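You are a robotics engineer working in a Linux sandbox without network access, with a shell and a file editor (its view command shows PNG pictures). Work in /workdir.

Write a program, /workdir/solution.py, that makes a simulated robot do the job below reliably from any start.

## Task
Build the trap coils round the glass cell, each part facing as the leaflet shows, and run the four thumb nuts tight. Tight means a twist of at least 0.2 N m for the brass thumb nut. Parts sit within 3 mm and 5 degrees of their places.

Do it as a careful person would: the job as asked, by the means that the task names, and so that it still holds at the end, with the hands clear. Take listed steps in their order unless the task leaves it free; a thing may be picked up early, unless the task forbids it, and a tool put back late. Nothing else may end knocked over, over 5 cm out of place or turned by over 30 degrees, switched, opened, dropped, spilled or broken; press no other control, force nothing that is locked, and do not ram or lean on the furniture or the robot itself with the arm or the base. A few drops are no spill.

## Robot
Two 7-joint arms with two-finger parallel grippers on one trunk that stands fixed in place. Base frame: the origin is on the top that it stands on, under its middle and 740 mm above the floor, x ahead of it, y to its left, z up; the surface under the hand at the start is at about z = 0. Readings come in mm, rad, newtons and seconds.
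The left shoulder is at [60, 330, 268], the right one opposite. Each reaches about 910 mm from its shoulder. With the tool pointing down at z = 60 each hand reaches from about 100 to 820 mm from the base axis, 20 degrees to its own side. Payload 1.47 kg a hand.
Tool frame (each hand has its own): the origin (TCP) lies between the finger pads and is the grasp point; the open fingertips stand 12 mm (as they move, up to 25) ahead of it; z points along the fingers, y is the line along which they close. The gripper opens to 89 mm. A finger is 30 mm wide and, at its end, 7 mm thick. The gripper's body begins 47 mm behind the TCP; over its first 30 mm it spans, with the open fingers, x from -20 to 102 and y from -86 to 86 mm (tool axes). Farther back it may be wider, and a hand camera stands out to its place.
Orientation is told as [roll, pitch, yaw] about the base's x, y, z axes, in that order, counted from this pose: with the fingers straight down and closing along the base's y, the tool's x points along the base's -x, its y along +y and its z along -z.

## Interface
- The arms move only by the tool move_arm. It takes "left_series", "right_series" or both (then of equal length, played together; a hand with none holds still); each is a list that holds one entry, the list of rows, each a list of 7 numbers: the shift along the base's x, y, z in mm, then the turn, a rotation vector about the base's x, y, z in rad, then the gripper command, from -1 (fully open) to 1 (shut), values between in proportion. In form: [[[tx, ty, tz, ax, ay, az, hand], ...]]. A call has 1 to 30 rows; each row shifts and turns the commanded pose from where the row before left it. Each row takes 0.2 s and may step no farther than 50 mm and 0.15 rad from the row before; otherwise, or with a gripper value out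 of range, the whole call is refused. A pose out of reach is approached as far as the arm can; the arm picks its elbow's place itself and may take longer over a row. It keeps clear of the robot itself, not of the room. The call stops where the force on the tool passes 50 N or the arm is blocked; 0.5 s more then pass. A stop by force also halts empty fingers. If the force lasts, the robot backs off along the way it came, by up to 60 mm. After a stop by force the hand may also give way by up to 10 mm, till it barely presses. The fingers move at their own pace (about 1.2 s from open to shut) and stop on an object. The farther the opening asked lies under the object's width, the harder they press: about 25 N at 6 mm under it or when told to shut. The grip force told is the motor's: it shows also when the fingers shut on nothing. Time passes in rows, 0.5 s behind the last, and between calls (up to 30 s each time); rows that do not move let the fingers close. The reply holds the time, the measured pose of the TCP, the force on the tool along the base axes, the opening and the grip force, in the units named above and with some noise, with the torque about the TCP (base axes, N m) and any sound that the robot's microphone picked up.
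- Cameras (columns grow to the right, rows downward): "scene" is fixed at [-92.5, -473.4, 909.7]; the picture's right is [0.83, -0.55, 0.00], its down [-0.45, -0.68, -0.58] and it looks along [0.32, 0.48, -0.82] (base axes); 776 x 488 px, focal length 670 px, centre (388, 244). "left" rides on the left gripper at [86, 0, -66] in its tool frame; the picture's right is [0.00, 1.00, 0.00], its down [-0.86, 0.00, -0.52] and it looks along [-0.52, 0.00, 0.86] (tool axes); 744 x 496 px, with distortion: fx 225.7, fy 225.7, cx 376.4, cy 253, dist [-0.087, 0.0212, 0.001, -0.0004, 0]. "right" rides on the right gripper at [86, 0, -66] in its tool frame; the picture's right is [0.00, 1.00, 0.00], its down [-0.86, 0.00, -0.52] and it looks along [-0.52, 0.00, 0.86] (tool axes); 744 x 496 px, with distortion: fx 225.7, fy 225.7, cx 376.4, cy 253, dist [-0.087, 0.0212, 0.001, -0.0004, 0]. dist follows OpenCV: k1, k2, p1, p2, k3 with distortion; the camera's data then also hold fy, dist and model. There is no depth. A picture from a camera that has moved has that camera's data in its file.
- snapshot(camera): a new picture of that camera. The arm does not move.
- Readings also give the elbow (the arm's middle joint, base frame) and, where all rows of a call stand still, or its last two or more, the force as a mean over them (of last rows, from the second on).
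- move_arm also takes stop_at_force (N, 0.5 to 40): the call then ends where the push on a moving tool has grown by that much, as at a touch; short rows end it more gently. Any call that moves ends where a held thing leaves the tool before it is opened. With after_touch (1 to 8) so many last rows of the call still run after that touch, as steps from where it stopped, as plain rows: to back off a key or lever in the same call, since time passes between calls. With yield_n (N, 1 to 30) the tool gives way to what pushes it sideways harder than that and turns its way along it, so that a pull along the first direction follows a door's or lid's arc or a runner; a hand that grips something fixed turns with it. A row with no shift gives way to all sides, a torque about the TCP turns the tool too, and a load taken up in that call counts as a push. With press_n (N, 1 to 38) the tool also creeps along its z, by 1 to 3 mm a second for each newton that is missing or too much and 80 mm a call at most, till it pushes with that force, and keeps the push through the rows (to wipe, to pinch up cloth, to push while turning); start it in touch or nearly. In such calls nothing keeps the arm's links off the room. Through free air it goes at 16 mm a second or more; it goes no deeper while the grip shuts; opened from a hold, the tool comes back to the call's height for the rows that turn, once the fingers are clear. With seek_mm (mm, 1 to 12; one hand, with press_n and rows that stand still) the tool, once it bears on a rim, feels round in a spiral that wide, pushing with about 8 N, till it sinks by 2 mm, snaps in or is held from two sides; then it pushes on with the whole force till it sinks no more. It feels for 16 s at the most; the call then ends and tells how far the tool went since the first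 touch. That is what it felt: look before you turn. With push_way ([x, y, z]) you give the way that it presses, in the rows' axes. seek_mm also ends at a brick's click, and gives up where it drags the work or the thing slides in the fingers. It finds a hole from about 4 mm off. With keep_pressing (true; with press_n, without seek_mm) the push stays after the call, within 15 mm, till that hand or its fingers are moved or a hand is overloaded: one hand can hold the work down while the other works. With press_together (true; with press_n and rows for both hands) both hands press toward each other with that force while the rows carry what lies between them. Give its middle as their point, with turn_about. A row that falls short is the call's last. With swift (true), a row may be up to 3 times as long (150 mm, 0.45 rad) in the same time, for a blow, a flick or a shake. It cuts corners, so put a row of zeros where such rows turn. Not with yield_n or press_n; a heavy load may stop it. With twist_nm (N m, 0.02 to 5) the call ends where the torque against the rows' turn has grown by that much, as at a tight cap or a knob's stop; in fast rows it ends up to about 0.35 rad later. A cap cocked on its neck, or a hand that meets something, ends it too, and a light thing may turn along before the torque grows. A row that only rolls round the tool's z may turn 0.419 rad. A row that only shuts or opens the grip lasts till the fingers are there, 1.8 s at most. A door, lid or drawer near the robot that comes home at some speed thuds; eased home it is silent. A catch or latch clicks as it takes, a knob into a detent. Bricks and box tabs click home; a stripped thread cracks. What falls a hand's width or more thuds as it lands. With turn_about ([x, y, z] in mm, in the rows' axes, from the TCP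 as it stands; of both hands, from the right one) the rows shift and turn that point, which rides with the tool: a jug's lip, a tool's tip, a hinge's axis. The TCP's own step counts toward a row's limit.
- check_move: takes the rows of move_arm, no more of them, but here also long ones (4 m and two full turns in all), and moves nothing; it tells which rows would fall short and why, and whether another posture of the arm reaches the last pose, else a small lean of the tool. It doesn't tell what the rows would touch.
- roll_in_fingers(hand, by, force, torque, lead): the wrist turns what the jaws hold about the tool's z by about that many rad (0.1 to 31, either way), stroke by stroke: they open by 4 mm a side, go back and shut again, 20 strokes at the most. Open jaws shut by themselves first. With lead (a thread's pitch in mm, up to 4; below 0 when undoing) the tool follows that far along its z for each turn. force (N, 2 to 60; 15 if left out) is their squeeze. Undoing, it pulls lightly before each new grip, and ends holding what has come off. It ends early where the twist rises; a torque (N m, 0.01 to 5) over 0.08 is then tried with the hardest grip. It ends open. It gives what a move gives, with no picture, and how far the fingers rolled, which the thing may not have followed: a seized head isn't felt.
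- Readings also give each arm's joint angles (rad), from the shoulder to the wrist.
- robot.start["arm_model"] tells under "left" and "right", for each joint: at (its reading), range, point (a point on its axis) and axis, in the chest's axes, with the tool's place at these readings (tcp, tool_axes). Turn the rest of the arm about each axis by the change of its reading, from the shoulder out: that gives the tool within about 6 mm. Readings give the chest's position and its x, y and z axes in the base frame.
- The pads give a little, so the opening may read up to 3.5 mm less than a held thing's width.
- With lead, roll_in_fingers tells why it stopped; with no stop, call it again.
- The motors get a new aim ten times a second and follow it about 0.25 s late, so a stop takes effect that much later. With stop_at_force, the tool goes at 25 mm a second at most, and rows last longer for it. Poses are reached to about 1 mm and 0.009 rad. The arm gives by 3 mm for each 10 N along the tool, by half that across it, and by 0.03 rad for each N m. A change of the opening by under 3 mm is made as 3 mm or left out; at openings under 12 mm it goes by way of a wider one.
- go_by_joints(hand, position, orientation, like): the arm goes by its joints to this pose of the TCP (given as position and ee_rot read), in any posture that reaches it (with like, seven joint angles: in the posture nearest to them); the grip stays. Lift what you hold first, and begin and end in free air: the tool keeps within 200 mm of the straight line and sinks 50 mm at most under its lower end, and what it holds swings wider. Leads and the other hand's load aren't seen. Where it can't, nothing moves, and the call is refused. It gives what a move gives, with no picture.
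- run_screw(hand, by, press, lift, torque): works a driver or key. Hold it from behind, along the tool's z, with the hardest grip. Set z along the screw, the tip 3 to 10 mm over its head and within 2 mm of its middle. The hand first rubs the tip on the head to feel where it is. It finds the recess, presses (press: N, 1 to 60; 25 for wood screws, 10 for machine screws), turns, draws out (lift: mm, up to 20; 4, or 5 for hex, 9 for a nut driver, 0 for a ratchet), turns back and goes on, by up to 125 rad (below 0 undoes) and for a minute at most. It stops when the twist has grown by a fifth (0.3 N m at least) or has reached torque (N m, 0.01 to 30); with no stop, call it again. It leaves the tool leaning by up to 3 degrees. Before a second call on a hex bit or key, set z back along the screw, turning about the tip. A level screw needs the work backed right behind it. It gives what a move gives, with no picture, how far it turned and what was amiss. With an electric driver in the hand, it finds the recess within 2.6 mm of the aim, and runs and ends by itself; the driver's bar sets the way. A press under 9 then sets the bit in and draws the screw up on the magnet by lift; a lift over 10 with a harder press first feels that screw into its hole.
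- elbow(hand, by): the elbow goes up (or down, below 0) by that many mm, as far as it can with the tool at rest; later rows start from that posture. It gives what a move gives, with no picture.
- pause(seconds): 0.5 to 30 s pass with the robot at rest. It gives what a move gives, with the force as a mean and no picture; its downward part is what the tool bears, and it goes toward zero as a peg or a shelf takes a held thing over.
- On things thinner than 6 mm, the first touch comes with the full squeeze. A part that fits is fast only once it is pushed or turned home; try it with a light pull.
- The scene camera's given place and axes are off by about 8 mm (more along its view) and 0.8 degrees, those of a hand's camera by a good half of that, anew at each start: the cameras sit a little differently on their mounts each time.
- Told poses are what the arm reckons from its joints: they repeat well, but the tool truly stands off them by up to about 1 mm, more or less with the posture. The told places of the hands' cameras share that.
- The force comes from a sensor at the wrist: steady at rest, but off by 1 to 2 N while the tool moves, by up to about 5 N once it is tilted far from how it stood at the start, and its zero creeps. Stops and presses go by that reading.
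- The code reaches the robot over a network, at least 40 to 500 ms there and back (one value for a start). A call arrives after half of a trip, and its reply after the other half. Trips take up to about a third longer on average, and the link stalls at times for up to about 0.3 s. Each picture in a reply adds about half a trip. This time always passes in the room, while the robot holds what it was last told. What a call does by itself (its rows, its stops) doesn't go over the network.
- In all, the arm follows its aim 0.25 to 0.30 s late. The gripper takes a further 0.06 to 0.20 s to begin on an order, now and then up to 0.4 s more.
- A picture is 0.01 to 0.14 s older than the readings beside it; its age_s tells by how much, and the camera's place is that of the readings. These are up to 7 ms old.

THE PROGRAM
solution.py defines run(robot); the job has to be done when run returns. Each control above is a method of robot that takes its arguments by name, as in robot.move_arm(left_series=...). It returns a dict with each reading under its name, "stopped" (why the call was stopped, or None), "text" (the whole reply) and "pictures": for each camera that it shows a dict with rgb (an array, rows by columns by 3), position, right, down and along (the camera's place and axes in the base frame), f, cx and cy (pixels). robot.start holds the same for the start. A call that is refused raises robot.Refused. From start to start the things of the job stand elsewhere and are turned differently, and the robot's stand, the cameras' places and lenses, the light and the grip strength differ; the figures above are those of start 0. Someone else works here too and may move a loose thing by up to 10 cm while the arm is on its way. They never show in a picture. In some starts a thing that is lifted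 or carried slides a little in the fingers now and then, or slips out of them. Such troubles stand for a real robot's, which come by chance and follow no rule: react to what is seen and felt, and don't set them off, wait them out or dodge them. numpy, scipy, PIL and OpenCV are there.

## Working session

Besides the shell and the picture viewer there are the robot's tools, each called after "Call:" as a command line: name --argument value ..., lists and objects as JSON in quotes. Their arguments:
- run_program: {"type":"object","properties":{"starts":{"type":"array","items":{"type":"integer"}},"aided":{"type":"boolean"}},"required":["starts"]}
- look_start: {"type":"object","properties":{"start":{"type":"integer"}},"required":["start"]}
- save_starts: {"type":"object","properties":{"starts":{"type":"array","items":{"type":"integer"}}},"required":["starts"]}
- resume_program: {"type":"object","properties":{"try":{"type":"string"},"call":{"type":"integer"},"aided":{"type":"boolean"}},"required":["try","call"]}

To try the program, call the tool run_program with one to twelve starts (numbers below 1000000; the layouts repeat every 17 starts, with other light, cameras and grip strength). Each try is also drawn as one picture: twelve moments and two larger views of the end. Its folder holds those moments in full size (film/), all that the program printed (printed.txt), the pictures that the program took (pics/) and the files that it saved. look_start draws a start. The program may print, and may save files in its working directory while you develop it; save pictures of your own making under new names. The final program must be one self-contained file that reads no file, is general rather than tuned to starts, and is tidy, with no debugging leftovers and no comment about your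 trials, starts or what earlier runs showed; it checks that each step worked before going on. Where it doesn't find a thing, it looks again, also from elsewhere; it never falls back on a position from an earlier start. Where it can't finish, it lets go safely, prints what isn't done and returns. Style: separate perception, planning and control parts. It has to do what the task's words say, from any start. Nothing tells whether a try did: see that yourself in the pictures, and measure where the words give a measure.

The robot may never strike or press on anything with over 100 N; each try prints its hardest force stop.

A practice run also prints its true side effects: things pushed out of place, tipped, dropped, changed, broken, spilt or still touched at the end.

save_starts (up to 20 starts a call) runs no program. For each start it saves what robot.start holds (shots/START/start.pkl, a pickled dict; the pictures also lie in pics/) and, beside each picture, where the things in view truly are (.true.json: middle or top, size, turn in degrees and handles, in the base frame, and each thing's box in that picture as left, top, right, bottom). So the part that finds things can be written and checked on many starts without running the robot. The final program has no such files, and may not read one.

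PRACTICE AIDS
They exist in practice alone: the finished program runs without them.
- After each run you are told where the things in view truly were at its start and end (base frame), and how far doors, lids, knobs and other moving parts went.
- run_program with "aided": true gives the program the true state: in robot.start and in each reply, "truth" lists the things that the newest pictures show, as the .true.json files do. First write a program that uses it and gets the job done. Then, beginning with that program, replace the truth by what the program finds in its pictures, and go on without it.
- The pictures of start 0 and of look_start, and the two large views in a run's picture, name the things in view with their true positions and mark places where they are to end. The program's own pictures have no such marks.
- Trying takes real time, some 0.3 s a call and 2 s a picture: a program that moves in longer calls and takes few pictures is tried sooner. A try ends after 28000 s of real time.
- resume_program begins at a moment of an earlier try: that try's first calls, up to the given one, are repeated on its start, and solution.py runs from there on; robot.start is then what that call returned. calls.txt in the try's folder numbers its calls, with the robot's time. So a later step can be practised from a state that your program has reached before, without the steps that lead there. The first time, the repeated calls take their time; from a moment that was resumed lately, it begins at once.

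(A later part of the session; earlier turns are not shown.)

```bash
cd /workdir && cat dev/p6.py
```

```text
# =============================================================================================
# Control: getting about and looking
# =============================================================================================

# Places of the left hand's TCP and its yaw for the first look; the right hand mirrors them.
SURVEY = [(400, 150, 0), (300, 110, 90), (280, 150, 180), (330, 480, 200), (330, 480, 270),
          (420, 450, -15)]
SURVEY_HEIGHT, SEARCH_HEIGHT = 300.0, 220.0
PARKED_BEARING = 0.66
PARKED_JOINTS = [-PARKED_BEARING, -0.47, 0.0, 2.29, 0.0, 1.33, 0.0]
THREE_SIDES, FOUR_SIDES = (1.1, 3.1, 5.2), (0.8, 2.4, 3.9, 5.5)


class Workplace:
    """The two hands and what they know of the table. One works while the other is parked."""

    def __init__(self, robot):
        self.hands = [Hand(robot, "left"), Hand(robot, "right")]
        self.scene = Scene()
        self.parked = []

    def rise(self, hand, height=TRAVEL_HEIGHT):
        lift = raised(hand.aim, hand.points(), height).t - hand.aim.t
        if lift[2] > 2:
            hand.shift(lift, step=20.0)

    def route(self, hand, goal, opening=None):
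        points = hand.points(opening)
        return hand.arm.route(raised(hand.aim, points), hand.twist, goal, points, Relief(self.scene))

    def travel(self, hand, goal, opening=None):
        """Goes straight up and then round to a goal at travel height."""
        self.use(hand)
        self.rise(hand)
        route = self.route(hand, goal, opening)
        if route is None:
            raise Setback(f"the {hand.name} hand has no clear way")
        hand.asked = opening or hand.asked
        if not hand.follow(route):
            raise Setback(f"the {hand.name} hand was stopped on its way")

    def park(self, hand):
        """Takes a hand aside, and brings its arm back into an easy posture if it has left that."""
        if hand in self.parked:
            return
        self.rise(hand)
        aside = hand.arm.tool_at([340, PARKED_BEARING * hand.arm.side, SURVEY_HEIGHT, 0, 0, math.pi])
        route = self.route(hand, aside)
        if route is None or not (hand.follow(route) or hand.fell_short):
            raise Setback(f"the {hand.name} hand can't be parked")
        if hand.fell_short or hand.splayed:
            self.rise(hand, SURVEY_HEIGHT - 12)
            hand.go_by_joints(aside, PARKED_JOINTS)
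        self.parked.append(hand)

    def use(self, hand):
        for other in self.hands:
            if other is not hand:
                self.park(other)
        if hand.splayed and hand.load is None:
            self.park(hand)
        self.parked = [other for other in self.parked if other is not hand]

    def views_from(self, hand, poses):
        """Pictures from those of the poses that the hand can get to."""
        views = []
        for pose in poses:
            try:
                self.travel(hand, pose, None if hand.load else FULL_OPENING)
                views.append(hand.look())
            except Setback as setback:
                print(f"One view is left out: {setback}.")
        return views

    def overview(self, shift=0.0):
        views = []
        for hand in self.hands:
            side = hand.arm.side
            views += self.views_from(hand, [
                upright_tool(x + shift, side * (y + shift), SURVEY_HEIGHT, side * math.radians(yaw))
                for x, y, yaw in SURVEY])
        return views

    def poses_round(self, hand, spot, height, out, twists):
        """Upright poses round a spot, each that far out on its camera's side, or as near as may be."""
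        relief, points = Relief(self.scene), hand_points(FULL_OPENING, FULL_OPENING)
        bearing = hand.arm.polar(upright_tool(*spot, 0))[1]
        poses = []
        for twist in sorted(twists, reverse=hand.twist > math.pi):
            x, y, _ = spot - out * about_z(bearing + twist)[:, 0]
            polar = hand.arm.polar(upright_tool(x, y, height, bearing + twist))
            for inward, rise in product((0, 60, 120), (0, 60, 130)):
                pose = hand.arm.tool_at(np.clip(polar + [-inward, 0, rise, 0, 0, 0],
                                                [200, -3, 0, 0, 0, 0.6], [600, 3, 400, 0, 0, 5.7]))
                if hand.arm.cost(pose.shifted(-15 * UP), points, relief) < 3:
                    poses.append(pose)
                    break
        return poses

    def survey(self):
        """Finds everything on the table, and how each camera sits on its hand."""
        for hand in self.hands:
            self.rise(hand, SURVEY_HEIGHT - 12)
        scene, views = self.scene, self.overview()
        scene.table = find_table(views)
        rings = rough_rings(views, scene.table)
        for hand in self.hands:
            calibrate(hand.camera, [view for view in views if view.camera is hand.camera],
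                      [Thing(ring.kind, ring.pose) for ring in rings], [], (6, 4, 3, 2, 1.5, 1, 1))
        scene.search(views, scene.table)
        if any(scene.missing(kind) for kind in STOCK):
            scene.search(views + self.overview(shift=-50.0), scene.table)
        if scene.stand is None:
            raise Impasse("the stand is not to be seen")
        for index, hand in enumerate(reversed(self.hands)):
            self.gauge(hand, [view for view in views if view.camera is hand.camera], index == 0)
        scene.refine(views)

    def gauge(self, hand, views, first):
        """Refines a camera's mount from close over the stand, and agrees on the stand's place."""
        scene = self.scene
        poses = self.poses_round(hand, scene.stand.pose.t, 170.0, 0.0, FOUR_SIDES)
        close = self.views_from(hand, poses)
        marks = [Thing(thing.kind, thing.pose) for thing in scene.loose if thing.kind in RINGS]
        stand = Thing(STAND, scene.stand.pose)
        calibrate(hand.camera, views + close, marks + [stand], [], (2, 1.5, 1, 1))
        fit(stand, close or views, marks, ON_LEVEL, (1.5, 1))
        if first:
            scene.move_stand(stand.pose)
        elif flat_distance(stand.pose.t, scene.stand.pose.t) < 8:
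            hand.camera.shift = scene.stand.pose.t - stand.pose.t
        hand.correct_readings(reading_offset(views + close) + hand.camera.shift)

    def views_round(self, spot, sides):
        hand = min(self.hands, key=lambda hand: (flat_distance(hand.arm.shoulder, spot)
                                                 + 200 * (hand in self.parked)))
        return self.views_from(hand, self.poses_round(hand, spot * [1, 1, 0], SEARCH_HEIGHT, 50.0, sides))

    def check_stand(self):
        """Makes sure of the stand's place and of what is mounted on it."""
        views = self.views_round(self.scene.stand.pose.t, FOUR_SIDES)
        if views:
            self.scene.audit(views)

    def look_round(self, spot):
        views = self.views_round(spot, THREE_SIDES)
        if views:
            self.scene.search(views, self.scene.round_about(spot, 220))

    def look_all_over(self, shift):
        self.scene.search(self.overview(shift), self.scene.table)

    def seek(self, lost):
        """Looks where a part last was, then round the stand, then all over, till it is found."""
        for hand in self.hands:
            self.rise(hand, SEARCH_HEIGHT - 30)
        missing = self.scene.missing(lost.kind)
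        for look, where in ((self.look_round, lost.middle), (self.look_round, self.scene.stand.pose.t),
                            (self.look_all_over, 0.0), (self.look_all_over, -50.0)):
            if 0 < self.scene.missing(lost.kind) == missing:
                look(where)

    def find(self, kind):
        """The loose parts of a kind. Whatever has gone from its place is looked for first."""
        scene = self.scene
        lost = [thing for thing in scene.last_seen if thing not in scene.sought]
        long_lost = [thing for thing in scene.last_seen if thing.kind is kind and thing not in lost]
        scene.sought += lost
        for thing in lost:
            self.seek(thing)
        for thing in long_lost:
            if not scene.of(kind):
                self.seek(thing)
        for shift in (25.0, -25.0, -75.0):
            if not scene.of(kind):
                self.look_all_over(shift)
        return scene.of(kind)


# =============================================================================================
# Control: the job
# =============================================================================================

LOOK_HEIGHT = 75.0
ATTEMPTS = 20

# A nut has to take the first twist. The second is a margin, which a weak grip may not give.
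TIGHT_TWIST, FINAL_TWIST = 0.25, 0.3
RUNNING_GRIP, FINAL_GRIP = 15.0, 30.0
NUT_PITCH = 1.0
NUT_RUN = (NUT_RESTING - NUT_TIGHT) / NUT_PITCH * TURN

# Between what depths a part sinks when it has found its way. A nut that sinks more is beside its rod.
SINKING = {NUT: (1.9, 4.5), CELL: (1.8, math.inf), **{kind: (4.5, math.inf) for kind in (SPACER, *RINGS)}}

# Rounds of offsets at which a part is tried. Those on the rods reach farthest along the camera's
# line of sight. Those on the cradle lie toward its low front wall, from where the cell is drawn back.
LATTICE = sorted(((1.4 * (i + j % 2 / 2), 1.2 * j, 0.0) for i in range(-5, 6) for j in range(-3, 4)),
                 key=lambda spot: math.hypot(spot[0] / 1.6, spot[1]))
ROD_FEELERS = [LATTICE[:9], LATTICE[:19], LATTICE[:3] + LATTICE[19:37]]
CRADLE_FEELERS = [[(0.6 * k, ahead, 0.0) for k in sorted(range(-most, most + 1), key=abs)]
                  for ahead, most in ((-3.0, 2), (-4.5, 3), (-4.5, 5))]


def key_points(kind):
    """The points of a part that have to meet the rods or the cradle."""
    if kind in RINGS:
        return np.array([(x, y, 0.0) for x, y in RODS])
    return np.array([(0, -23, 0), (0, 23, 0)] if kind is CELL else [(0, 0, 0)], float)


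def sits(part, seat):
    """Whether a part is on its seat. A nut may be anywhere along its thread."""
    off = part.pose.t - seat.t
    below = NUT_RESTING - NUT_TIGHT if part.kind is NUT else 0.0
    turned = part.pose.tilt if part.kind in ROUND else np.linalg.norm(spin_of(part.pose.R @ seat.R.T))
    return math.hypot(off[0], off[1], max(off[2], -off[2] - below, 0)) < 3 and turned < 0.085


class Builder:
    """Goes through the leaflet's steps and checks each one."""

    def __init__(self, robot):
        self.robot, self.place = robot, Workplace(robot)
        self.scene, self.hands = self.place.scene, self.place.hands
        self.tight, self.shaken = [], False

    def planner(self, kind):
        return Planner([hand.arm for hand in self.hands], self.scene, kind)

    def hand_of(self, arm):
        return next(hand for hand in self.hands if hand.arm is arm)

    def build(self):
        self.place.survey()
        for _ in range(2 * len(STEPS)):
            if self.pending():
                self.persist(self.mount, self.pending()[0])
        for nut in [part for part in self.scene.mounted if part.kind is NUT]:
            self.persist(self.tighten, nut)
            self.tight.append(nut)
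        self.place.check_stand()
        if self.pending():
            raise Impasse("not all parts are seen on their seats")

    def pending(self):
        """The steps whose seats are empty."""
        scene = self.scene
        return [step for step in STEPS
                if not any(part.kind is step.kind
                           and np.linalg.norm(scene.stand.pose.local(part.pose.t) - step.seat.t) < 12
                           for part in scene.mounted)]

    def undone(self):
        counts = Counter(step.kind.name for step in self.pending())
        tasks = [f"mounting {count} {name}{'s' * (count > 1)}" for name, count in counts.items()]
        if len(self.tight) < len(RODS):
            tasks.append(f"making sure that {len(RODS) - len(self.tight)} of the nuts are tight")
        return tasks or ["the last look at the stand"]

    def persist(self, action, subject):
        """Repeats an action till it tells that it is done."""
        for _ in range(ATTEMPTS):
            try:
                self.free_hands()
                if action(subject):
                    return
            except (Setback, self.robot.Refused) as setback:
                print(f"{subject.kind.name.capitalize()}: {setback}.")
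        raise Impasse(f"all attempts with a {subject.kind.name} failed")

    def mount(self, step):
        """Takes a part for this step. Tells whether it's seated, or an earlier step has come undone."""
        scene, things = self.scene, self.place.find(step.kind)
        fallen = [thing for thing in things if scene.on_stand(thing)]
        if self.shaken and not fallen:
            self.shaken = False
            self.place.check_stand()
            if self.pending()[0] is not step:
                return True
        if not things:
            raise Impasse(f"a {step.kind.name} is nowhere to be seen")
        for thing in things:
            if step.kind is not CELL and sits(thing, scene.stand.pose @ step.seat):
                scene.loose.remove(thing)
                scene.mounted.append(thing)
                return True
        self.shaken |= bool(fallen)
        move = self.choose(fallen or things, step)
        if move is None:
            self.sweep(fallen or things)
            return False
        hand = self.hand_of(move.arm)
        self.take(hand, move)
        if move.rest is not None:
            self.set_down(hand, move.put, move.rest)
            if move.rest.tilt > 0.1:
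                hand.arm.failures.append(move.put)
            return False
        self.insert(hand, step, move.put)
        if step.kind is NUT:
            self.run_down(hand, scene.stand.pose.apply(step.seat.t))
        self.let_go(hand)
        self.confirm(hand, step)
        return True

    def choose(self, things, step):
        """The best move for which there are clear routes and which the robot can make, or None."""
        planner, seat = self.planner(step.kind), self.scene.stand.pose @ step.seat
        for _ in range(80):
            move = planner.best_move(things, seat)
            if move is None:
                break
            hand, jaws = self.hand_of(move.arm), move.hold.jaws
            self.place.use(hand)
            self.place.rise(hand)
            laden = np.vstack([closing(jaws), borne(step.kind, move.hold, move.pick).apply(step.kind.points)])
            lifted = raised(move.pick, laden)
            fetch = self.place.route(hand, raised(move.pick, closing(jaws)), jaws.opening)
            bring = fetch and hand.arm.route(lifted, math.pi, raised(move.put, laden), laden,
                                             Relief(self.scene, without=move.thing))
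            if not bring:
                hand.arm.failures.append(move.pick)
                continue
            fetch, bring = thinned(fetch, 12) + [move.pick, lifted], thinned(bring, 12) + [move.put]
            reached = hand.reach(fetch + bring, jaws.opening)
            if reached == len(fetch + bring):
< truncated lines 329-340 >
...EEPING_JAWS.opening)
                if hand.lower(start.t[2]):
                    hand.shift(shift, step=4.0, stop_at_force=6.0)
                    hand.shift(-5 * unit(shift))
                self.scene.lose(thing)
                self.place.rise(hand)
                return
        self.scene.lose(things[0])
        raise Setback("there is no way to take it")

    def take(self, hand, move):
        """Looks at the part once more from close by, and takes it."""
        thing, hand.jaws = move.thing, move.hold.jaws
        try:
            pick = self.approach(hand, move)
            self.close_on(hand, thing, pick)
            self.scene.loose.remove(thing)
            held = hand.tool.inverse() @ thing.pose
            held.t[1] = move.hold.tool.inverse().t[1]
            held = borne(thing.kind, move.hold._replace(tool=held.inverse()), hand.tool)
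            hand.load, hand.plumb = Thing(thing.kind, held), along_pads(hand.tool) @ hand.tool.R
            if self.scene.on_stand(thing) or hand.jaws == EAR_JAWS:
                self.ease_off(hand, thing, pick)
        except Setback:
            if thing in self.scene.loose or self.scene.losses(thing):
                hand.arm.failures.append(move.pick)
            raise
        self.place.rise(hand)
        self.check_grip(hand)

    def approach(self, hand, move):
        """Goes over the part and looks. Gives the tool's pose for taking it."""
        thing, points = move.thing, closing(hand.jaws)
        thing.pose = move.pick @ move.hold.tool.inverse()
        hover = hovering(thing, move.pick, hand.jaws)
        over = raised(hover, points, max(LOOK_HEIGHT, thing.top + 15))
        self.place.travel(hand, raised(over, points), hand.jaws.opening)
        if not hand.lower(over.t[2]):
            self.give_up(hand, thing, "something is in the hand's way")
        self.scene.review(hand.look(), thing)
        if any(lost not in self.scene.sought for lost in self.scene.last_seen):
            raise Setback("things are no longer where they were")
        pick = thing.pose @ move.hold.tool
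        if not hand.arm.clearance(pick, points, Relief(self.scene, without=thing)):
            raise Setback("there is no room for the fingers")
        return pick

    def give_up(self, hand, thing, reason):
        """Ends an attempt to take a part. Unless the arm fell short, the part is looked for anew."""
        if hand.fell_short:
            raise Setback("it is out of reach")
        self.scene.lose(thing)
        raise Setback(reason)

    def close_on(self, hand, thing, pick):
        way, hover = way_in(thing, pick, hand.jaws), hovering(thing, pick, hand.jaws)
        hand.settle(hover, [(x, 0, fingertip(hand.jaws.width)) for x in (-15, 15)], 0.4)
        if hand.lower(pick.t @ way + 3, way=way):
            hand.lower(pick.t @ way, step=1.5, way=way)
        try:
            if (hand.tool.t - pick.t) @ way > 2:
                self.give_up(hand, thing, "the fingers came down on something")
            hand.grip(0.0)
            if abs(hand.opening - hand.jaws.width) > 5:
                hand.grip(hand.jaws.opening)
                self.give_up(hand, thing, "the fingers didn't close on it")
        except Setback:
            hand.lower(max(hover.t @ way, hand.tool.t @ way), force=10.0, way=way)
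            raise

    def ease_off(self, hand, thing, pick):
        """Lifts a part gently, and leaves it where it was if it is caught."""
        if not hand.lower(raised(hand.aim, hand.points()).t[2], force=12.0) and hand.holding:
            hand.lower(pick.t[2])
            self.let_go(hand)
            self.scene.last_seen.append(thing)
            raise Setback("it is caught on something")

    def check_grip(self, hand):
        if hand.load is not None and not hand.holding:
            self.scene.last_seen.append(resting(hand.load.kind, hand.carried.middle, 0, 0, 0))
            hand.load = None
            raise Setback("it slipped out of the fingers")

    def bring(self, hand, goal):
        try:
            self.place.travel(hand, goal)
        finally:
            self.check_grip(hand)

    def carry(self, hand, put):
        """Brings the load over that pose and measures how it lies in the fingers."""
        self.bring(hand, raised(put, hand.points()))
        view = hand.look()
        self.check_grip(hand)
        depth = 2.0 if hand.load.kind in RINGS else 0.05
        part, quality = refit(hand.carried, [view], [], (2, 0.3, depth, 0.003, 0.003, 0.03),
                              (10, 1, 10, 0.03, 0.3, 0.1), hand.tool.R @ axes_with((0, 1, 0), hand.plumb))
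        if quality > POOR_MATCH:
            hand.load.pose = hand.tool.inverse() @ part.pose
        return view, quality

    def present(self, hand, step, put):
        """Holds the load over its seat and measures both. Gives the tool's pose for seating it."""
        scene, (view, quality) = self.scene, self.carry(hand, put)
        stand, others = Thing(STAND, scene.stand.pose), scene.besides(scene.stand) + [hand.carried]
        fit(stand, [view], others, (0.06, 0.06, 0, 0, 0, 0.001), (2.5, 1.5, 1, 1))
        if match(stand, [view], others)[0] > POOR_MATCH:
            scene.move_stand(stand.pose)
        seat = scene.stand.pose @ step.seat
        put, hold = aligned(hand.tool, hand.load, seat), hand.hold
        if (quality < POOR_MATCH or not mountable(step.kind, hold)
                or not hand.arm.clearance(put, closing(hold.jaws), Relief(scene, spared=seat.t), -0.5)):
            raise Setback("it has shifted in the fingers")
        return put

    def insert(self, hand, step, put):
        """Feels the load onto the rods or into the cradle, and measures it anew after each round."""
        depth = step.entry - step.seat.t[2]
        for offsets in CRADLE_FEELERS if step.kind is CELL else ROD_FEELERS:
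            put = self.present(hand, step, put)
            entry = put.shifted(depth * UP)
            if step.kind not in RINGS:
                entry = self.sound(hand, entry)
            if entry is not None and self.feel(hand, entry, offsets):
                if (self.nestle if step.kind is CELL else self.slide)(hand, entry.t[2] - depth):
                    return
        self.shaken = True
        raise Setback("it doesn't go on")

    def try_at(self, hand, entry):
        """Lowers the load from just over this pose. Tells how far under it the load comes to bear."""
        keys = hand.load.pose.apply(key_points(hand.load.kind))
        hand.settle(entry.shifted(3 * UP), keys)
        self.check_grip(hand)
        sunk = entry.t[2] - hand.bear_down(entry.t[2] - 7)
        self.check_grip(hand)
        return sunk

    def sound(self, hand, entry):
        """Touches the rim beside the hole. Gives the pose at which the load truly meets the hole.

        A picture leaves open how far along the line of sight the load is; its height settles that.
        """
        sunk = self.try_at(hand, entry.shifted(5 * entry.R[:, 1]))
        hand.shift((max(sunk, 0) + 3) * UP)
        sight = entry.R @ unit(hand.load.middle - hand.eye)
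        along = sunk * sight[2] / (sight[2] ** 2 + 0.1)
        return entry.shifted([-along * sight[0], -along * sight[1], -sunk]) if sunk < 6 else None

    def feel(self, hand, entry, offsets):
        """Tries the load at one offset after the other. Tells whether it sank past the rim."""
        (least, most), opening = SINKING[hand.load.kind], hand.opening
        axes = self.scene.stand.pose.R if hand.load.kind is CELL else about_z(entry.yaw)
        for offset in offsets:
            sunk = self.try_at(hand, entry.shifted(axes @ offset))
            if least < sunk < most:
                return True
            hand.shift((max(sunk, 0) + 3) * UP)
            if not -2.5 < sunk < most or abs(hand.opening - opening) > 1:
                break
        return False

    def slide(self, hand, seated):
        """Slides the load down the rods to that height of the TCP. Tells whether it got near enough."""
        for _ in range(4):
            if hand.tool.t[2] > seated + 6:
                hand.lower(seated + 4, force=7.0)
            if seated + 1.2 < hand.tool.t[2] <= seated + 8:
                hand.lower(seated - 2, step=1.5, force=4.0)
            if hand.tool.t[2] < seated + 2.5 or not hand.holding:
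                return True
            hand.shift(np.append(np.clip(0.15 * hand.force[:2], -1, 1), 2.0))
        return hand.tool.t[2] < seated + 10

    def nestle(self, hand, seated):
        """Draws the cell back against its cradle's wall. Tells whether it then sinks to the floor."""
        back = self.scene.stand.pose.R[:, 1]
        for way in (8.0, 0.6, 0.6, 0.6):
            if hand.tool.t[2] > seated + 1.4:
                hand.shift(0.8 * UP)
                hand.shift(way * back, step=0.6, stop_at_force=4.0)
                hand.bear_down(seated - 2)
                self.check_grip(hand)
        return hand.tool.t[2] <= seated + 1.4

    def run_down(self, hand, foot):
        """Screws down the nut between the jaws, whose underside is at foot. Tells whether it got tight."""
        rolled = 0.0
        while rolled < 1.8 * NUT_RUN:
            more, tight = hand.roll(2 * TURN, RUNNING_GRIP, TIGHT_TWIST, NUT_PITCH)
            rolled += more
            if tight or hand.stopped or more < 1:
                return tight
            height = max(foot[2] - NUT_PITCH * rolled / TURN, NUT_TIGHT)
            hand.settle(on_nut(foot[0], foot[1], height, hand.tool.yaw + math.pi), [(0, 0, 20)])
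        return False

    def let_go(self, hand):
        hand.grip(hand.jaws.opening)
        hand.load = None
        self.place.rise(hand)

    def inspect(self, hand, part, good):
        """Measures a part that the hand has just left, from more sides if it doesn't seem good."""
        hand.shift(25 * UP)
        views, others = [hand.look()], self.scene.besides(part)
        spreads = (1, 1, 3 if part.kind is NUT else 0.3, 0, 0, 0.02), (5, 5, 10, 0.1, 0.1, 0.1)
        seen, quality = refit(part, views, others, *spreads)
        if quality < FAIR_MATCH or not good(seen):
            poses = self.place.poses_round(hand, part.pose.t * [1, 1, 0], 190.0, 30.0, THREE_SIDES)
            seen, quality = refit(part, views + self.place.views_from(hand, poses), others, *spreads)
        return seen, quality

    def confirm(self, hand, step):
        """Checks in a picture that the part sits on its seat."""
        seat = self.scene.stand.pose @ step.seat
        guess = Thing(step.kind, Pose((*seat.t[:2], NUT_TIGHT)) if step.kind is NUT else seat)
        part, quality = self.inspect(hand, guess, lambda seen: sits(seen, seat))
        self.shaken |= quality < NO_MATCH or not sits(part, seat)
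        if quality < NO_MATCH:
            self.scene.last_seen.append(resting(step.kind, part.middle, 0, 0, 0))
            raise Setback("it is not on its seat")
        if not sits(part, seat):
            self.scene.loose.append(part)
            raise Setback("it doesn't sit right")
        if step.kind is NUT:
            guess.pose.t[2] = max(part.pose.t[2], NUT_TIGHT)
        self.scene.mounted.append(guess)

    def tighten(self, nut):
        """Tries a nut once more, now that all are on. Tells whether it is down and tight."""
        way = self.planner(NUT).best_reach(nut)
        if way is None:
            raise Setback("there is no way to get at it")
        hand, tool = self.hand_of(way[0]), way[1]
        hand.jaws = JAWS[NUT]
        try:
            self.place.travel(hand, raised(tool, closing(hand.jaws)), hand.jaws.opening)
        except Setback:
            hand.arm.failures.append(tool)
            raise
        hand.settle(tool.shifted(12 * UP), [(0, 0, 20)])
        if not hand.lower(tool.t[2], step=1.5):
            raise Setback("the fingers came down on something")
        tight = self.run_down(hand, nut.pose.t)
        hand.roll(1.5, FINAL_GRIP, FINAL_TWIST, NUT_PITCH)
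        self.let_go(hand)
        nut.pose.t[2] = NUT_TIGHT
        seen, quality = self.inspect(hand, nut, lambda seen: seen.pose.t[2] < NUT_TIGHT + 2)
        nut.pose.t[2] = max(seen.pose.t[2], NUT_TIGHT)
        return tight and quality > NO_MATCH and nut.pose.t[2] < NUT_TIGHT + 2.5

    def set_down(self, hand, put, rest):
        """Lays the load on the table in that pose and lets it go."""
        if hand.jaws == EAR_JAWS:
            self.lay_out(hand, rest)
            return
        self.carry(hand, put)
        put = raised(aligned(hand.tool, hand.load, rest), hand.points(), 0.0)
        hand.follow([raised(put, hand.points())])
        if hand.lower(put.t[2] + 8):
            hand.lower(put.t[2] - 4, step=1.5, force=3.0)
        self.check_grip(hand)
        off = hand.carried.pose.t - rest.t
        self.scene.loose.append(Thing(hand.load.kind, rest.shifted(off * [1, 1, 0])))
        self.let_go(hand)

    def lay_out(self, hand, rest):
        """Stands a hanging ring on the table and leans it over to that pose, where it is sought anew."""
        ring = Thing(hand.load.kind, rest)
        top, *arc = [rest @ laying(ring.kind, hand.hold, slope)
                     for slope in np.linspace(QUARTER, LAID_SLOPE, 9)]
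        self.bring(hand, top.shifted(TRAVEL_HEIGHT * UP))
        if hand.lower(top.t[2] + 10):
            hand.lower(top.t[2] - 10, step=1.5, force=3.0)
        self.check_grip(hand)
        off = hand.aim.t - top.t - UP
        hand.follow([pose.shifted(off) for pose in arc], step=5.0, stop_at_force=20.0)
        self.scene.last_seen.append(ring)
        self.let_go(hand)

    def free_hands(self):
        """Puts down on a bare spot whatever a hand still holds."""
        for hand in self.hands:
            self.check_grip(hand)
            if hand.load is not None:
                self.place.rise(hand)
                way = self.planner(hand.load.kind).best_relay(hand.arm, hand.hold, hand.tool.t)
                if way is None:
                    raise Setback("there is no place to put it down")
                hand.arm.failures.append(way[0])
                self.set_down(hand, *way)

    def stand_back(self):
        """Leaves the hands empty and clear of the work, whatever has gone before."""
        with suppress(Setback, self.robot.Refused):
            self.free_hands()
        for hand in sorted(self.hands, key=lambda hand: hand in self.place.parked):
            with suppress(Setback, self.robot.Refused):
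                if hand.holding:
                    hand.lower(hand.tool.t[2] - hand.carried.points[:, 2].min() - 4, force=4.0)
                    self.let_go(hand)
                self.place.park(hand)


def run(robot):
    builder = Builder(robot)
    try:
        builder.build()
        print("The trap coils are built and the four thumb nuts are tight.")
    except (Impasse, Setback, robot.Refused) as reason:
        print(f"Not finished, since {reason}. Not done: {', '.join(builder.undone())}.")
    finally:
        builder.stand_back()
```

```bash
cd /workdir && sed -n 322,345p dev/p6.py; cat dev/p3.py | sed -n 1,330p
```

```text
                                             Relief(self.scene, without=move.thing))
            if not bring:
                hand.arm.failures.append(move.pick)
                continue
            fetch, bring = thinned(fetch, 12) + [move.pick, lifted], thinned(bring, 12) + [move.put]
            reached = hand.reach(fetch + bring, jaws.opening)
            if reached == len(fetch + bring):
                return move
            hand.arm.failures.append(move.pick if reached < len(fetch) + len(bring) / 2 else move.put)
        return None

    def sweep(self, things):
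        """Pushes one of these parts toward the open table with the fingertips."""
        for thing in things:
            way = self.planner(thing.kind).best_sweep(thing)
            if way is not None:
                hand, start, shift = self.hand_of(way[0]), *way[1:]
                hand.arm.failures.append(start)
                self.place.travel(hand, raised(start, closing(SWEEPING_JAWS)), SWEEPING_JAWS.opening)
                if hand.lower(start.t[2]):
                    hand.shift(shift, step=4.0, stop_at_force=6.0)
                    hand.shift(-5 * unit(shift))
                self.scene.lose(thing)
                self.place.rise(hand)

# =============================================================================================
# Perception: finding things
# =============================================================================================

Region = namedtuple("Region", "near far right left")
WITHIN_SIGHT = Region(-170.0, 900.0, -950.0, 950.0)
TABLE_DEPTH = 800.0


class FloorPlan:
    """The views laid over each other on level planes; what lies in a plane shows sharply."""

    def __init__(self, views, region, grain=2.0):
        self.views, self.grain = views, grain
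        self.x, self.y = np.meshgrid(np.arange(region.near, region.far, grain),
                                     np.arange(region.right, region.left, grain), indexing="ij")
        spots = np.stack([self.x, self.y, np.full_like(self.x, 20.0)], -1).reshape(-1, 3)
        self.unblocked = [~hidden_by([Thing(ROBOT_BODY, Pose())], view.pose.t, spots)
                          .reshape(self.x.shape) for view in views]
        self.planes = {}

    def _plane(self, height):
        if height not in self.planes:
            points = np.stack([self.x, self.y, np.full_like(self.x, height)], -1)
            layers, total = [], np.zeros(self.x.shape, np.float32)
            for view, unblocked in zip(self.views, self.unblocked):
                pixels = view.project(points)
                ways = points - view.pose.t
                far = np.linalg.norm(ways, axis=-1)
                weight = ramp(-ways[..., 2] / far, 0.45, 0.8) * (350 / far) ** 2
                weight *= view.shows(pixels) & unblocked
                shown = weight > 0
                tones = [tone.astype(np.float16) for tone in view.tones(view.sample(pixels)[shown])]
                layers.append((shown, weight[shown].astype(np.float16), tones))
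                total += weight
            self.planes[height] = layers, total
        return self.planes[height]

    def layer(self, colour, height):
        """How much each spot of the plane at this height looks like that surface."""
        layers, total = self._plane(height)
        likeness = np.zeros(self.x.shape, np.float32)
        for shown, weight, tones in layers:
            likeness[shown] += weight * LIKENESS[colour](*[t.astype(np.float32) for t in tones])
        return likeness / (total + 0.05)

    def _offsets(self, extent):
        cells = math.ceil(extent / self.grain)
        return np.meshgrid(*[self.grain * np.arange(-cells, cells + 1)] * 2, indexing="ij")

    @staticmethod
    def _filtered(layer, kernel):
        return cv2.filter2D(layer, -1, kernel.astype(np.float32), borderType=cv2.BORDER_REPLICATE)

    def band(self, layer, inner, outer):
        """The mean of the layer between these two distances from each spot."""
        distance = np.hypot(*self._offsets(outer))
        inside = (distance >= inner) & (distance <= outer)
        return self._filtered(layer, inside / inside.sum())

    def bar(self, layer, half, yaws, rim=0.0):
        """How well a rectangle round each spot covers the layer at its best yaw, and that yaw.

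        With a rim, what the layer shows in a band that wide round the rectangle counts against it.
        """
        x, y = self._offsets(math.hypot(half[0] + 2 * rim, half[1] + 2 * rim))
        best, best_yaw = np.full_like(layer, -np.inf), np.zeros_like(layer)
        for yaw in yaws:
            c, s = math.cos(yaw), math.sin(yaw)
            out = np.maximum(np.abs(c * x + s * y) - half[0], np.abs(c * y - s * x) - half[1])
            inside, outside = out < 0, (out > rim) & (out < 2 * rim)
            score = self._filtered(layer, inside / inside.sum() - outside / max(outside.sum(), 1))
            best_yaw[score > best] = yaw
            best = np.maximum(best, score)
        return best, best_yaw

    def value(self, layer, points):
        points = np.asarray(points)
        i = np.round((points[..., 0] - self.x[0, 0]) / self.grain).astype(int)
        j = np.round((points[..., 1] - self.y[0, 0]) / self.grain).astype(int)
        return layer[np.clip(i, 0, layer.shape[0] - 1), np.clip(j, 0, layer.shape[1] - 1)]

    def peaks(self, score, least, apart, count):
        """The best spots of a score, as (x, y, 0)."""
        found = []
        while len(found) < count and score.max() > least:
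            index = np.unravel_index(score.argmax(), score.shape)
            found.append(np.array([self.x[index], self.y[index], 0.0]))
            score = np.where(np.hypot(self.x - found[-1][0], self.y - found[-1][1]) < apart, 0, score)
        return found


def find_table(views):
    """The table's top, by where its grey ends ahead and to both sides."""
    plan = FloorPlan(views, WITHIN_SIGHT, 4.0)
    grey, xs, ys = plan.layer("table", 0), plan.x[:, 0], plan.y[0]

    def end(places, profile):
        drops = (profile[:-4] - profile[4:]) * (np.abs(places[2:-2]) > 380)
        return places[2:-2][drops.argmax()]

    far = end(xs[xs > 0], grey[xs > 0][:, np.abs(ys) < 450].mean(axis=1))
    across = grey[(xs > 100) & (xs < far)].mean(axis=0)
    return Region(far - TABLE_DEPTH, far, end(ys[ys < 0][::-1], across[ys < 0][::-1]),
                  end(ys[ys > 0], across[ys > 0]))


def best_fit(guesses, views, others, spread, reaches=(4, 2.5, 1.5, 1), keep=2):
    """Fits the likeliest of the guesses and returns the best one with its match."""
    views = nearest_views(guesses[0].middle, views, 5)
    if not views:
        return guesses[0], 0.0
    if len(guesses) > keep:
        for guess in guesses:
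            fit(guess, views, others, spread, reaches[:2])
        guesses = sorted(guesses, key=lambda guess: -match(guess, views, others)[0])[:keep]
    for guess in guesses:
        fit(guess, views, others, spread, reaches)
    return max(((guess, match(guess, views, others)[0]) for guess in guesses), key=lambda g: g[1])


def ring_guesses(plan, kind):
    """Rings by their colour and bore; the ears give the turn, to within a quarter."""
    layer = plan.layer(kind.shapes[0].colour, 8 if kind is PLATE else 18)
    score = plan.band(layer, 22, 40) - 0.5 * plan.band(layer, 0, 10) - plan.band(layer, 68, 76)
    guesses = []
    for spot in plan.peaks(score, 0.4, 80, 4):
        around = (plan.x - spot[0]) + 1j * (plan.y - spot[1])
        ears = (np.abs(around) > 49) & (np.abs(around) < 66)
        phase = np.angle(np.sum(layer[ears] * np.exp(4j * np.angle(around[ears]))))
        guesses.append(Thing(kind, Pose(spot, about_z((phase - math.pi) / 4))))
    return guesses


def rough_rings(views, table):
    plan = FloorPlan(views, table)
    return [ring for kind in RINGS for ring in ring_guesses(plan, kind)]


def faced(thing, turns, views, others):
    """The thing, in that one of so many like-looking turns at which its cues are seen."""
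    cue = thing.kind.shapes[-1].colour
    views = nearest_views(thing.middle, views, 5)

    def shown(guess):
        traces = [trace(guess, view, others, 1, cues=True) for view in views]
        contrasts = [value for edges in traces for value in edges.contrast[edges.colours == cue]]
        return sum(contrasts) / (len(contrasts) + 10)

    return max((Thing(thing.kind, thing.pose @ Pose(R=about_z(k * TURN / turns)))
                for k in range(turns)), key=shown)


def find_rings(plan, kind, others):
    found = [best_fit([guess], plan.views, others, ON_LEVEL) for guess in ring_guesses(plan, kind)]
    return [(faced(ring, 4, plan.views, others), quality) for ring, quality in found]


def find_stands(plan, others):
    """The stand by its black cradle and the four rods beside it."""
    black = plan.layer("black", 48)
    cradles = plan.band(black, 0, 16) - plan.band(black, 38, 50)
    columns = np.minimum(plan.layer("rod", 75), plan.layer("rod", 100))
    rods = cv2.dilate(plan.band(columns, 0, 3) - plan.band(columns, 7, 12), np.ones((3, 3)))
    shifts = np.stack(np.meshgrid(*[np.arange(-14, 15, 2.0)] * 2, [0.0]), -1).reshape(-1, 3)
    feet = np.array([(x, y, 0.0) for x, y in RODS])
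    guesses = []
    for spot in plan.peaks(cradles, 0.1, 30, 8):
        for yaw in np.arange(0, TURN, 0.035):
            centres = spot + shifts - about_z(yaw) @ [0, 74.5, 0]
            seen = plan.value(rods, centres[:, None] + feet @ about_z(yaw).T)
            score = np.sqrt(np.maximum(seen, 0)).mean(axis=1) + plan.value(cradles, spot + shifts)
            guesses.append((score.max(), Pose(centres[score.argmax()], about_z(yaw))))
    if not guesses:
        return []
    pose = max(guesses, key=lambda guess: guess[0])[1]
    return [best_fit([Thing(STAND, pose)], plan.views, others, ON_LEVEL, (2.5, 1.5, 1, 1))]


def find_cells(plan, others):
    """The cell by its green knob; the tint of the glass tells which way it points."""
    green, glass = plan.layer("green", 48), plan.layer("glass", 18)
    body = np.array([(x, y, 0.0) for x in (-6, 0, 6) for y in range(-96, -36, 4)])
    found = []
    for spot in plan.peaks(plan.band(green, 0, 8) - plan.band(green, 17, 24), 0.25, 30, 3):
        turns = [about_z(yaw) for yaw in np.arange(0, TURN, 0.04)]
        turn = max(turns, key=lambda R: plan.value(glass, spot + body @ R.T).mean())
        guess = Thing(CELL, Pose(spot - turn @ CELL.shapes[0].pose.t * [1, 1, 0], turn))
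        found.append(best_fit([guess], plan.views, others, ON_LEVEL))
    return found


def find_boards(plan, others):
    score, yaws = plan.bar(plan.layer("white", 8), (52, 105), np.arange(30) * math.pi / 30, 6)
    found = []
    for spot in plan.peaks(score, 0.25, 100, 3):
        if not covered(spot, others):
            guess = Thing(BOARD, Pose(spot, about_z(plan.value(yaws, spot))))
            board, quality = best_fit([guess], plan.views, others, ON_LEVEL, (6, 4, 2.5, 1.5, 1))
            found.append((faced(board, 2, plan.views, others), quality))
    return found


def find_leaflets(plan, others):
    """The leaflet by its foot: a long straight step from the table up to brighter paper."""
    paper = cv2.GaussianBlur(plan.layer("paper", 0), (0, 0), 1.0)
    step = np.clip(cv2.Sobel(paper, -1, 0, 1) / 8, -0.02, 0.03)
    score, yaws = plan.bar(step, (1.5, 210), np.arange(-0.3, 0.301, 0.0125))
    found = []
    for spot in plan.peaks(score * (plan.x > 300), 0.006, 15, 1):
        foot = Pose(spot, about_z(plan.value(yaws, spot)))
        guesses = [Thing(LEAFLET, foot @ Pose((0, aside, 0))) for aside in (-30, -15, 0, 15, 30)]
        found.append(best_fit(guesses, plan.views, others, ON_LEVEL, (6, 4, 2.5, 1.5)))
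    return found


def resting(kind, middle, tilt, heading, floor):
    """A thing with its middle over that spot, tilted toward heading and resting on floor."""
    turn = about_z(heading) @ spin([0, tilt, 0])
    origin = middle - turn @ kind.middle
    origin[2] = floor - (kind.points @ turn[2]).min()
    return Thing(kind, Pose(origin, turn))


def floors(spot, others):
    """The heights on which a thing at this spot may stand."""
    boards = [other for other in others if other.kind is BOARD]
    margins = [(np.abs(board.pose.local(spot)) - BOARD.shapes[0].half)[:2].max() for board in boards]
    if margins and abs(min(margins)) > 10:
        return [BOARD_TOP if min(margins) < 0 else 0.0]
    return [0.0, BOARD_TOP]


NUT_ON_RIM = 0.75


def lie_of(kind, spot, views, others, tilts, enough):
    """Fits a spacer or a nut at this spot: upright if that matches, else in the other tilts."""
    upright = [resting(kind, spot, 0.0, 0.0, floor) for floor in floors(spot, others)]
    best = best_fit(upright, views, others, ON_LEVEL)
    for tilt in tilts if best[1] < enough else ():
        headings = np.arange(8) * TURN / 8 if tilt < math.pi else [0.0]
        guesses = [resting(kind, spot, tilt, heading, floor)
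                   for heading in headings for floor in floors(spot, others)]
        thing, quality = best_fit(guesses, views, others, (20, 20, 0.5, 0.01, 0.01, 0.4))
        if quality - 0.05 > best[1]:
            best = thing, quality - 0.05
    return best


def find_nuts(plan, others):
    brass = plan.layer("brass", 18)
    spots = plan.peaks(plan.band(brass, 0, 11) - plan.band(brass, 20, 28), 0.2, 22, 9)
    return [lie_of(NUT, spot, plan.views, others, (NUT_ON_RIM,), 0.7)
            for spot in spots if not covered(spot, others)]


def find_spacers(plan, others):
    """Standing spacers as dark columns through three planes, lying ones as dark bars.

    A faint bar may be a shadow, and counts for less.
    """
    layers = [plan.layer("black", height) for height in (18, 32, 48)]
    columns = np.min([plan.band(layer, 0, 6) - plan.band(layer, 14, 22) for layer in layers], axis=0)
    found = [lie_of(SPACER, spot, plan.views, others, (), 0)
             for spot in plan.peaks(columns, 0.12, 14, 12) if not covered(spot, others)]
    others = others + [thing for thing, quality in found if quality > GOOD_MATCH]
    score, yaws = plan.bar(plan.layer("black", 8), (28, 7), np.arange(16) * math.pi / 16, 6)
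    for spot in plan.peaks(score, 0.22, 16, 10):
        if not covered(spot, others):
            guesses = [resting(SPACER, spot, TURN / 4, plan.value(yaws, spot), floor)
                       for floor in floors(spot, others)]
            spacer, quality = best_fit(guesses, plan.views, others, (20, 20, 1, 0.03, 0.03, 0.3))
            found.append((spacer, quality - 0.25 * ramp(plan.value(score, spot), 0.52, 0.35)))
    return found


WARM_COLOURS = ("brass", "copper", "rod", "barb")


def stray_spots(kind, views, others, region):
    """Spots in space where the views agree on a part's colour, and no known thing explains it."""
    grain, shape = 4.0, kind.shapes[0]
    grid = np.stack(np.meshgrid(np.arange(region.near, region.far, grain),
                                np.arange(region.right, region.left, grain),
                                np.arange(2, 140, grain), indexing="ij"), -1).astype(np.float32)
    alike = WARM_COLOURS if shape.colour in WARM_COLOURS else (shape.colour,)

    def sighted(view, points):
        pixels = view.project(points)
        steep = unit(view.pose.t - points)[..., 2] > 0.4
        return view.shows(pixels) & steep, LIKENESS[shape.colour](*view.tones(view.sample(pixels)))

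    votes = np.stack([sum(np.prod(sighted(view, layer), axis=0) for view in views) for layer in grid])
    points = grid[votes > 1.0]
    if not len(points):
        return []
    backing, witnesses = np.zeros(len(points)), np.zeros(len(points))
    for view in views:
        seen, likeness = np.hstack([np.vstack(sighted(view, part[None]))
                                    for part in np.array_split(points, len(points) // 30000 + 1)])
        entries, colours = first_met(others, view.pose.t, points)
        seen *= (entries > 1) * ~np.isin(colours, alike) * np.where(colours == "paper", 0.3, 1.0)
        backing, witnesses = backing + seen * likeness, witnesses + seen
    hull = np.zeros(votes.shape, np.float32)
    hull[votes > 1.0] = (backing / (witnesses + 0.7)) ** 2
    spread = min(shape.size, 40) / grain / 2
    hull = ndimage.gaussian_filter(hull, (spread, spread, 1.2), mode="constant")
    spots = []
    while len(spots) < 4 and hull.max() > 0.03:
        spots.append(grid[np.unravel_index(hull.argmax(), hull.shape)].astype(float))
        hull[np.linalg.norm(grid - spots[-1], axis=-1) < 1.2 * shape.size + 8] = 0
    return spots


def stray_turns(kind):
    """Ways in which a fallen part may be turned, so close together that a fit bridges the gaps."""
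    step = {NUT: 0.55, CELL: 0.8}.get(kind, 0.4)
    spins = np.arange(1 if kind in ROUND else 16 if kind is CELL else 4) * TURN / 16
    turns = []
    for tilt in spaced(0, 1.6 if kind in (SPACER, PLATE, CELL) else math.pi, step):
        for heading in np.linspace(0, TURN, max(1, round(TURN * math.sin(tilt) / step)), False):
            turns += [spin(tilt * about_z(heading)[:, 0]) @ about_z(angle) for angle in spins]
    return turns


def stray_at(kind, spot, views, others):
    """Fits a part in every turn at a spot, and again from where the best fit ended if need be."""
    best, colour_at = (None, -1.0), kind.shapes[0].pose.t
```

```bash
cd /workdir && cat dev/p3.py | sed -n 330,502p
```

```text
    best, colour_at = (None, -1.0), kind.shapes[0].pose.t
    for _ in range(3):
        guesses = [Thing(kind, Pose(spot - turn @ colour_at, turn)) for turn in stray_turns(kind)]
        thing, quality = best_fit(guesses, views, others, ANY_WAY, (8, 5, 3, 2, 1.5, 1, 1), keep=8)
        best = max(best, (thing, quality), key=itemgetter(1))
        moved, spot = np.linalg.norm(thing.pose.apply(colour_at) - spot), thing.pose.apply(colour_at)
        if quality > SURE_MATCH or moved < 4:
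            break
    return best


def find_strays(kind, views, others, region, wanted):
    """Parts that lie anyhow and anywhere: on the stand, on other things, or aslant."""
    found = []
    for spot in stray_spots(kind, views, others, region):
        if sum(quality > SURE_MATCH for _, quality in found) < wanted:
            thing, quality = stray_at(kind, spot, views, others)
            thing.pose = thing.pose.shifted(max(-thing.points[:, 2].min(), 0) * UP)
            if not pictured(thing, others):
                found.append((faced(thing, 4, views, others) if kind in RINGS else thing, quality))
    return [(thing, quality - 0.07) for thing, quality in found]


def pictured(thing, others):
    """Whether a find lies in the leaflet's page or behind it, and so is only a drawing."""
    spots = [(other.pose @ LEAFLET.shapes[0].pose).local(thing.middle)
             for other in others if other.kind is LEAFLET]
    return any(behind > -3 and abs(aside) < 210 for behind, aside, _ in spots)


def covered(spot, others):
    """Whether one of the things, other than the flat board, takes up this spot of the table."""
    for other in others:
        if other.kind is LEAFLET:
            ahead, aside, _ = other.pose.local(spot)
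            if ahead > 0 and abs(aside) < 210:
                return True
        elif other.kind is not BOARD and np.hypot(*(other.points - spot).T[:2]).min() < 4:
            return True
    return False


SURE_MATCH, GOOD_MATCH, FAIR_MATCH, POOR_MATCH, NO_MATCH = 0.6, 0.43, 0.35, 0.25, 0.17
FINDERS = {
    LEAFLET: find_leaflets, BOARD: find_boards, STAND: find_stands,
    PLATE: lambda plan, others: find_rings(plan, PLATE, others),
    RED_COIL: lambda plan, others: find_rings(plan, RED_COIL, others),
    BLUE_COIL: lambda plan, others: find_rings(plan, BLUE_COIL, others),
    CELL: find_cells, SPACER: find_spacers, NUT: find_nuts,
}

STOCK = {LEAFLET: 1, BOARD: 1, STAND: 1, PLATE: 2, RED_COIL: 1, BLUE_COIL: 1, CELL: 1,
         SPACER: 4, NUT: 4}


class Scene:
    """Where everything is believed to be."""

    def __init__(self):
        self.table = WITHIN_SIGHT
        self.body = Thing(ROBOT_BODY, Pose())
        self.loose = []
        self.mounted = []
        self.last_seen = []
        self.sought = []

    @property
    def things(self):
        return [self.body] + self.loose + self.mounted

    @property
    def obstacles(self):
        return self.things + self.last_seen

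    @property
    def stand(self):
        return next(iter(self.of(STAND)), None)

    def of(self, kind):
        return [thing for thing in self.loose if thing.kind is kind]

    def besides(self, thing):
        return [other for other in self.obstacles if other is not thing]

    def missing(self, kind):
        return STOCK[kind] - sum(thing.kind is kind for thing in self.things)

    def on_stand(self, thing):
        """Whether a loose part lies on the stand, or partly so."""
        base = STAND.shapes[-1]
        return (np.abs((self.stand.pose @ base.pose).local(thing.points)) < base.half)[:, :2].all(1).any()

    def move_stand(self, pose):
        change = pose @ self.stand.pose.inverse()
        for thing in [self.stand] + self.mounted:
            thing.pose = change @ thing.pose

    def lose(self, thing):
        self.loose.remove(thing)
        self.last_seen.append(thing)

    def regain(self, thing):
        lost = [old for old in self.last_seen if old.kind is thing.kind]
        if lost:
            self.last_seen.remove(min(lost, key=lambda old: flat_distance(old.middle, thing.middle)))
        self.loose.append(thing)

    def losses(self, thing):
        """How often such a thing has been given up at this very place."""
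        return sum(old.kind is thing.kind and flat_distance(old.middle, thing.middle) < 5
                   for old in self.sought)

    def round_about(self, spot, within):
        """The part of the table that lies round a spot."""
        x, y = np.clip(spot[:2], self.table[::2], self.table[1::2])
        return Region(max(x - within, self.table.near), min(x + within, self.table.far),
                      max(y - within, self.table.right), min(y + within, self.table.left))

    def search(self, views, region):
        """Adds the missing things that these views show. One that was lost may lie anyhow."""
        plan = FloorPlan(views, region)
        for kind in [kind for kind in FINDERS if self.missing(kind)]:
            found = FINDERS[kind](plan, self.things)
            if any(lost.kind is kind for lost in self.last_seen):
                found += find_strays(kind, views, self.things, region, self.missing(kind))
            for thing, quality in sorted(found, key=lambda item: -item[1]):
                twins = [other for other in self.things if other.kind is kind
                         and np.linalg.norm(other.middle - thing.middle) < max(12, kind.size / 2)]
                doubt = 0.06 * self.losses(thing) * (kind in ROUND)
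                if quality > GOOD_MATCH + doubt and self.missing(kind) and not twins:
                    self.regain(thing)

    def refine(self, views):
        """Fits the parts anew, once the cameras are known better."""
        for thing in self.loose:
            if thing.kind in PARTS:
                thing.pose = best_fit([Thing(thing.kind, thing.pose)], views, self.besides(thing),
                                      (2, 2, 0, 0, 0, 0.03), (1.5, 1))[0].pose

    def audit(self, views):
        """Measures the stand anew, and loses the uppermost parts on it that are plainly not there."""
        stand, quality = refit(self.stand, views, self.things, (0.3, 0.3, 0, 0, 0, 0.003), ON_LEVEL)
        if quality > FAIR_MATCH and len(views) > 2:
            self.move_stand(stand.pose)
        cover = max((part.pose.t[2] for part in self.mounted if part.kind in RINGS), default=0)
        for part in [part for part in self.mounted if part.kind is CELL or part.pose.t[2] >= cover]:
            seen = Thing(part.kind, part.pose)
            fit(seen, views, self.besides(part), (1, 1, 1, 0, 0, 0.02), (2.5, 1.5, 1))
            quality, length = match(seen, views, self.besides(part))
            if quality < NO_MATCH and length > 60:
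                self.mounted.remove(part)
                self.last_seen.append(part)

    def review(self, view, target):
        """Updates the parts round the target from a close view, and loses those that have gone."""
        for thing in [thing for thing in self.loose if thing.kind in PARTS]:
            away = flat_distance(thing.middle, target.middle)
            if away > 160:
                continue
            guess, others = Thing(thing.kind, thing.pose), self.besides(thing)
            quality, length = match(guess, [view], others)
            fit(guess, [view], others, (4, 4, 0, 0, 0, 0.1), (5, 3, 1.5, 1, 1))
            fitted = match(guess, [view], others)[0]
            if fitted > max(quality, FAIR_MATCH) and away < 90:
                thing.pose = guess.pose
            found_again = self.losses(thing) > 0
            size = thing.kind.size * view.focal[0] / np.linalg.norm(thing.middle - view.pose.t)
            if thing is target:
                least = POOR_MATCH if found_again else FAIR_MATCH if thing.kind is CELL else GOOD_MATCH
            else:
                least = NO_MATCH if length > size and not found_again else 0.0
            if max(quality, fitted) < least:
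                self.lose(thing)
```

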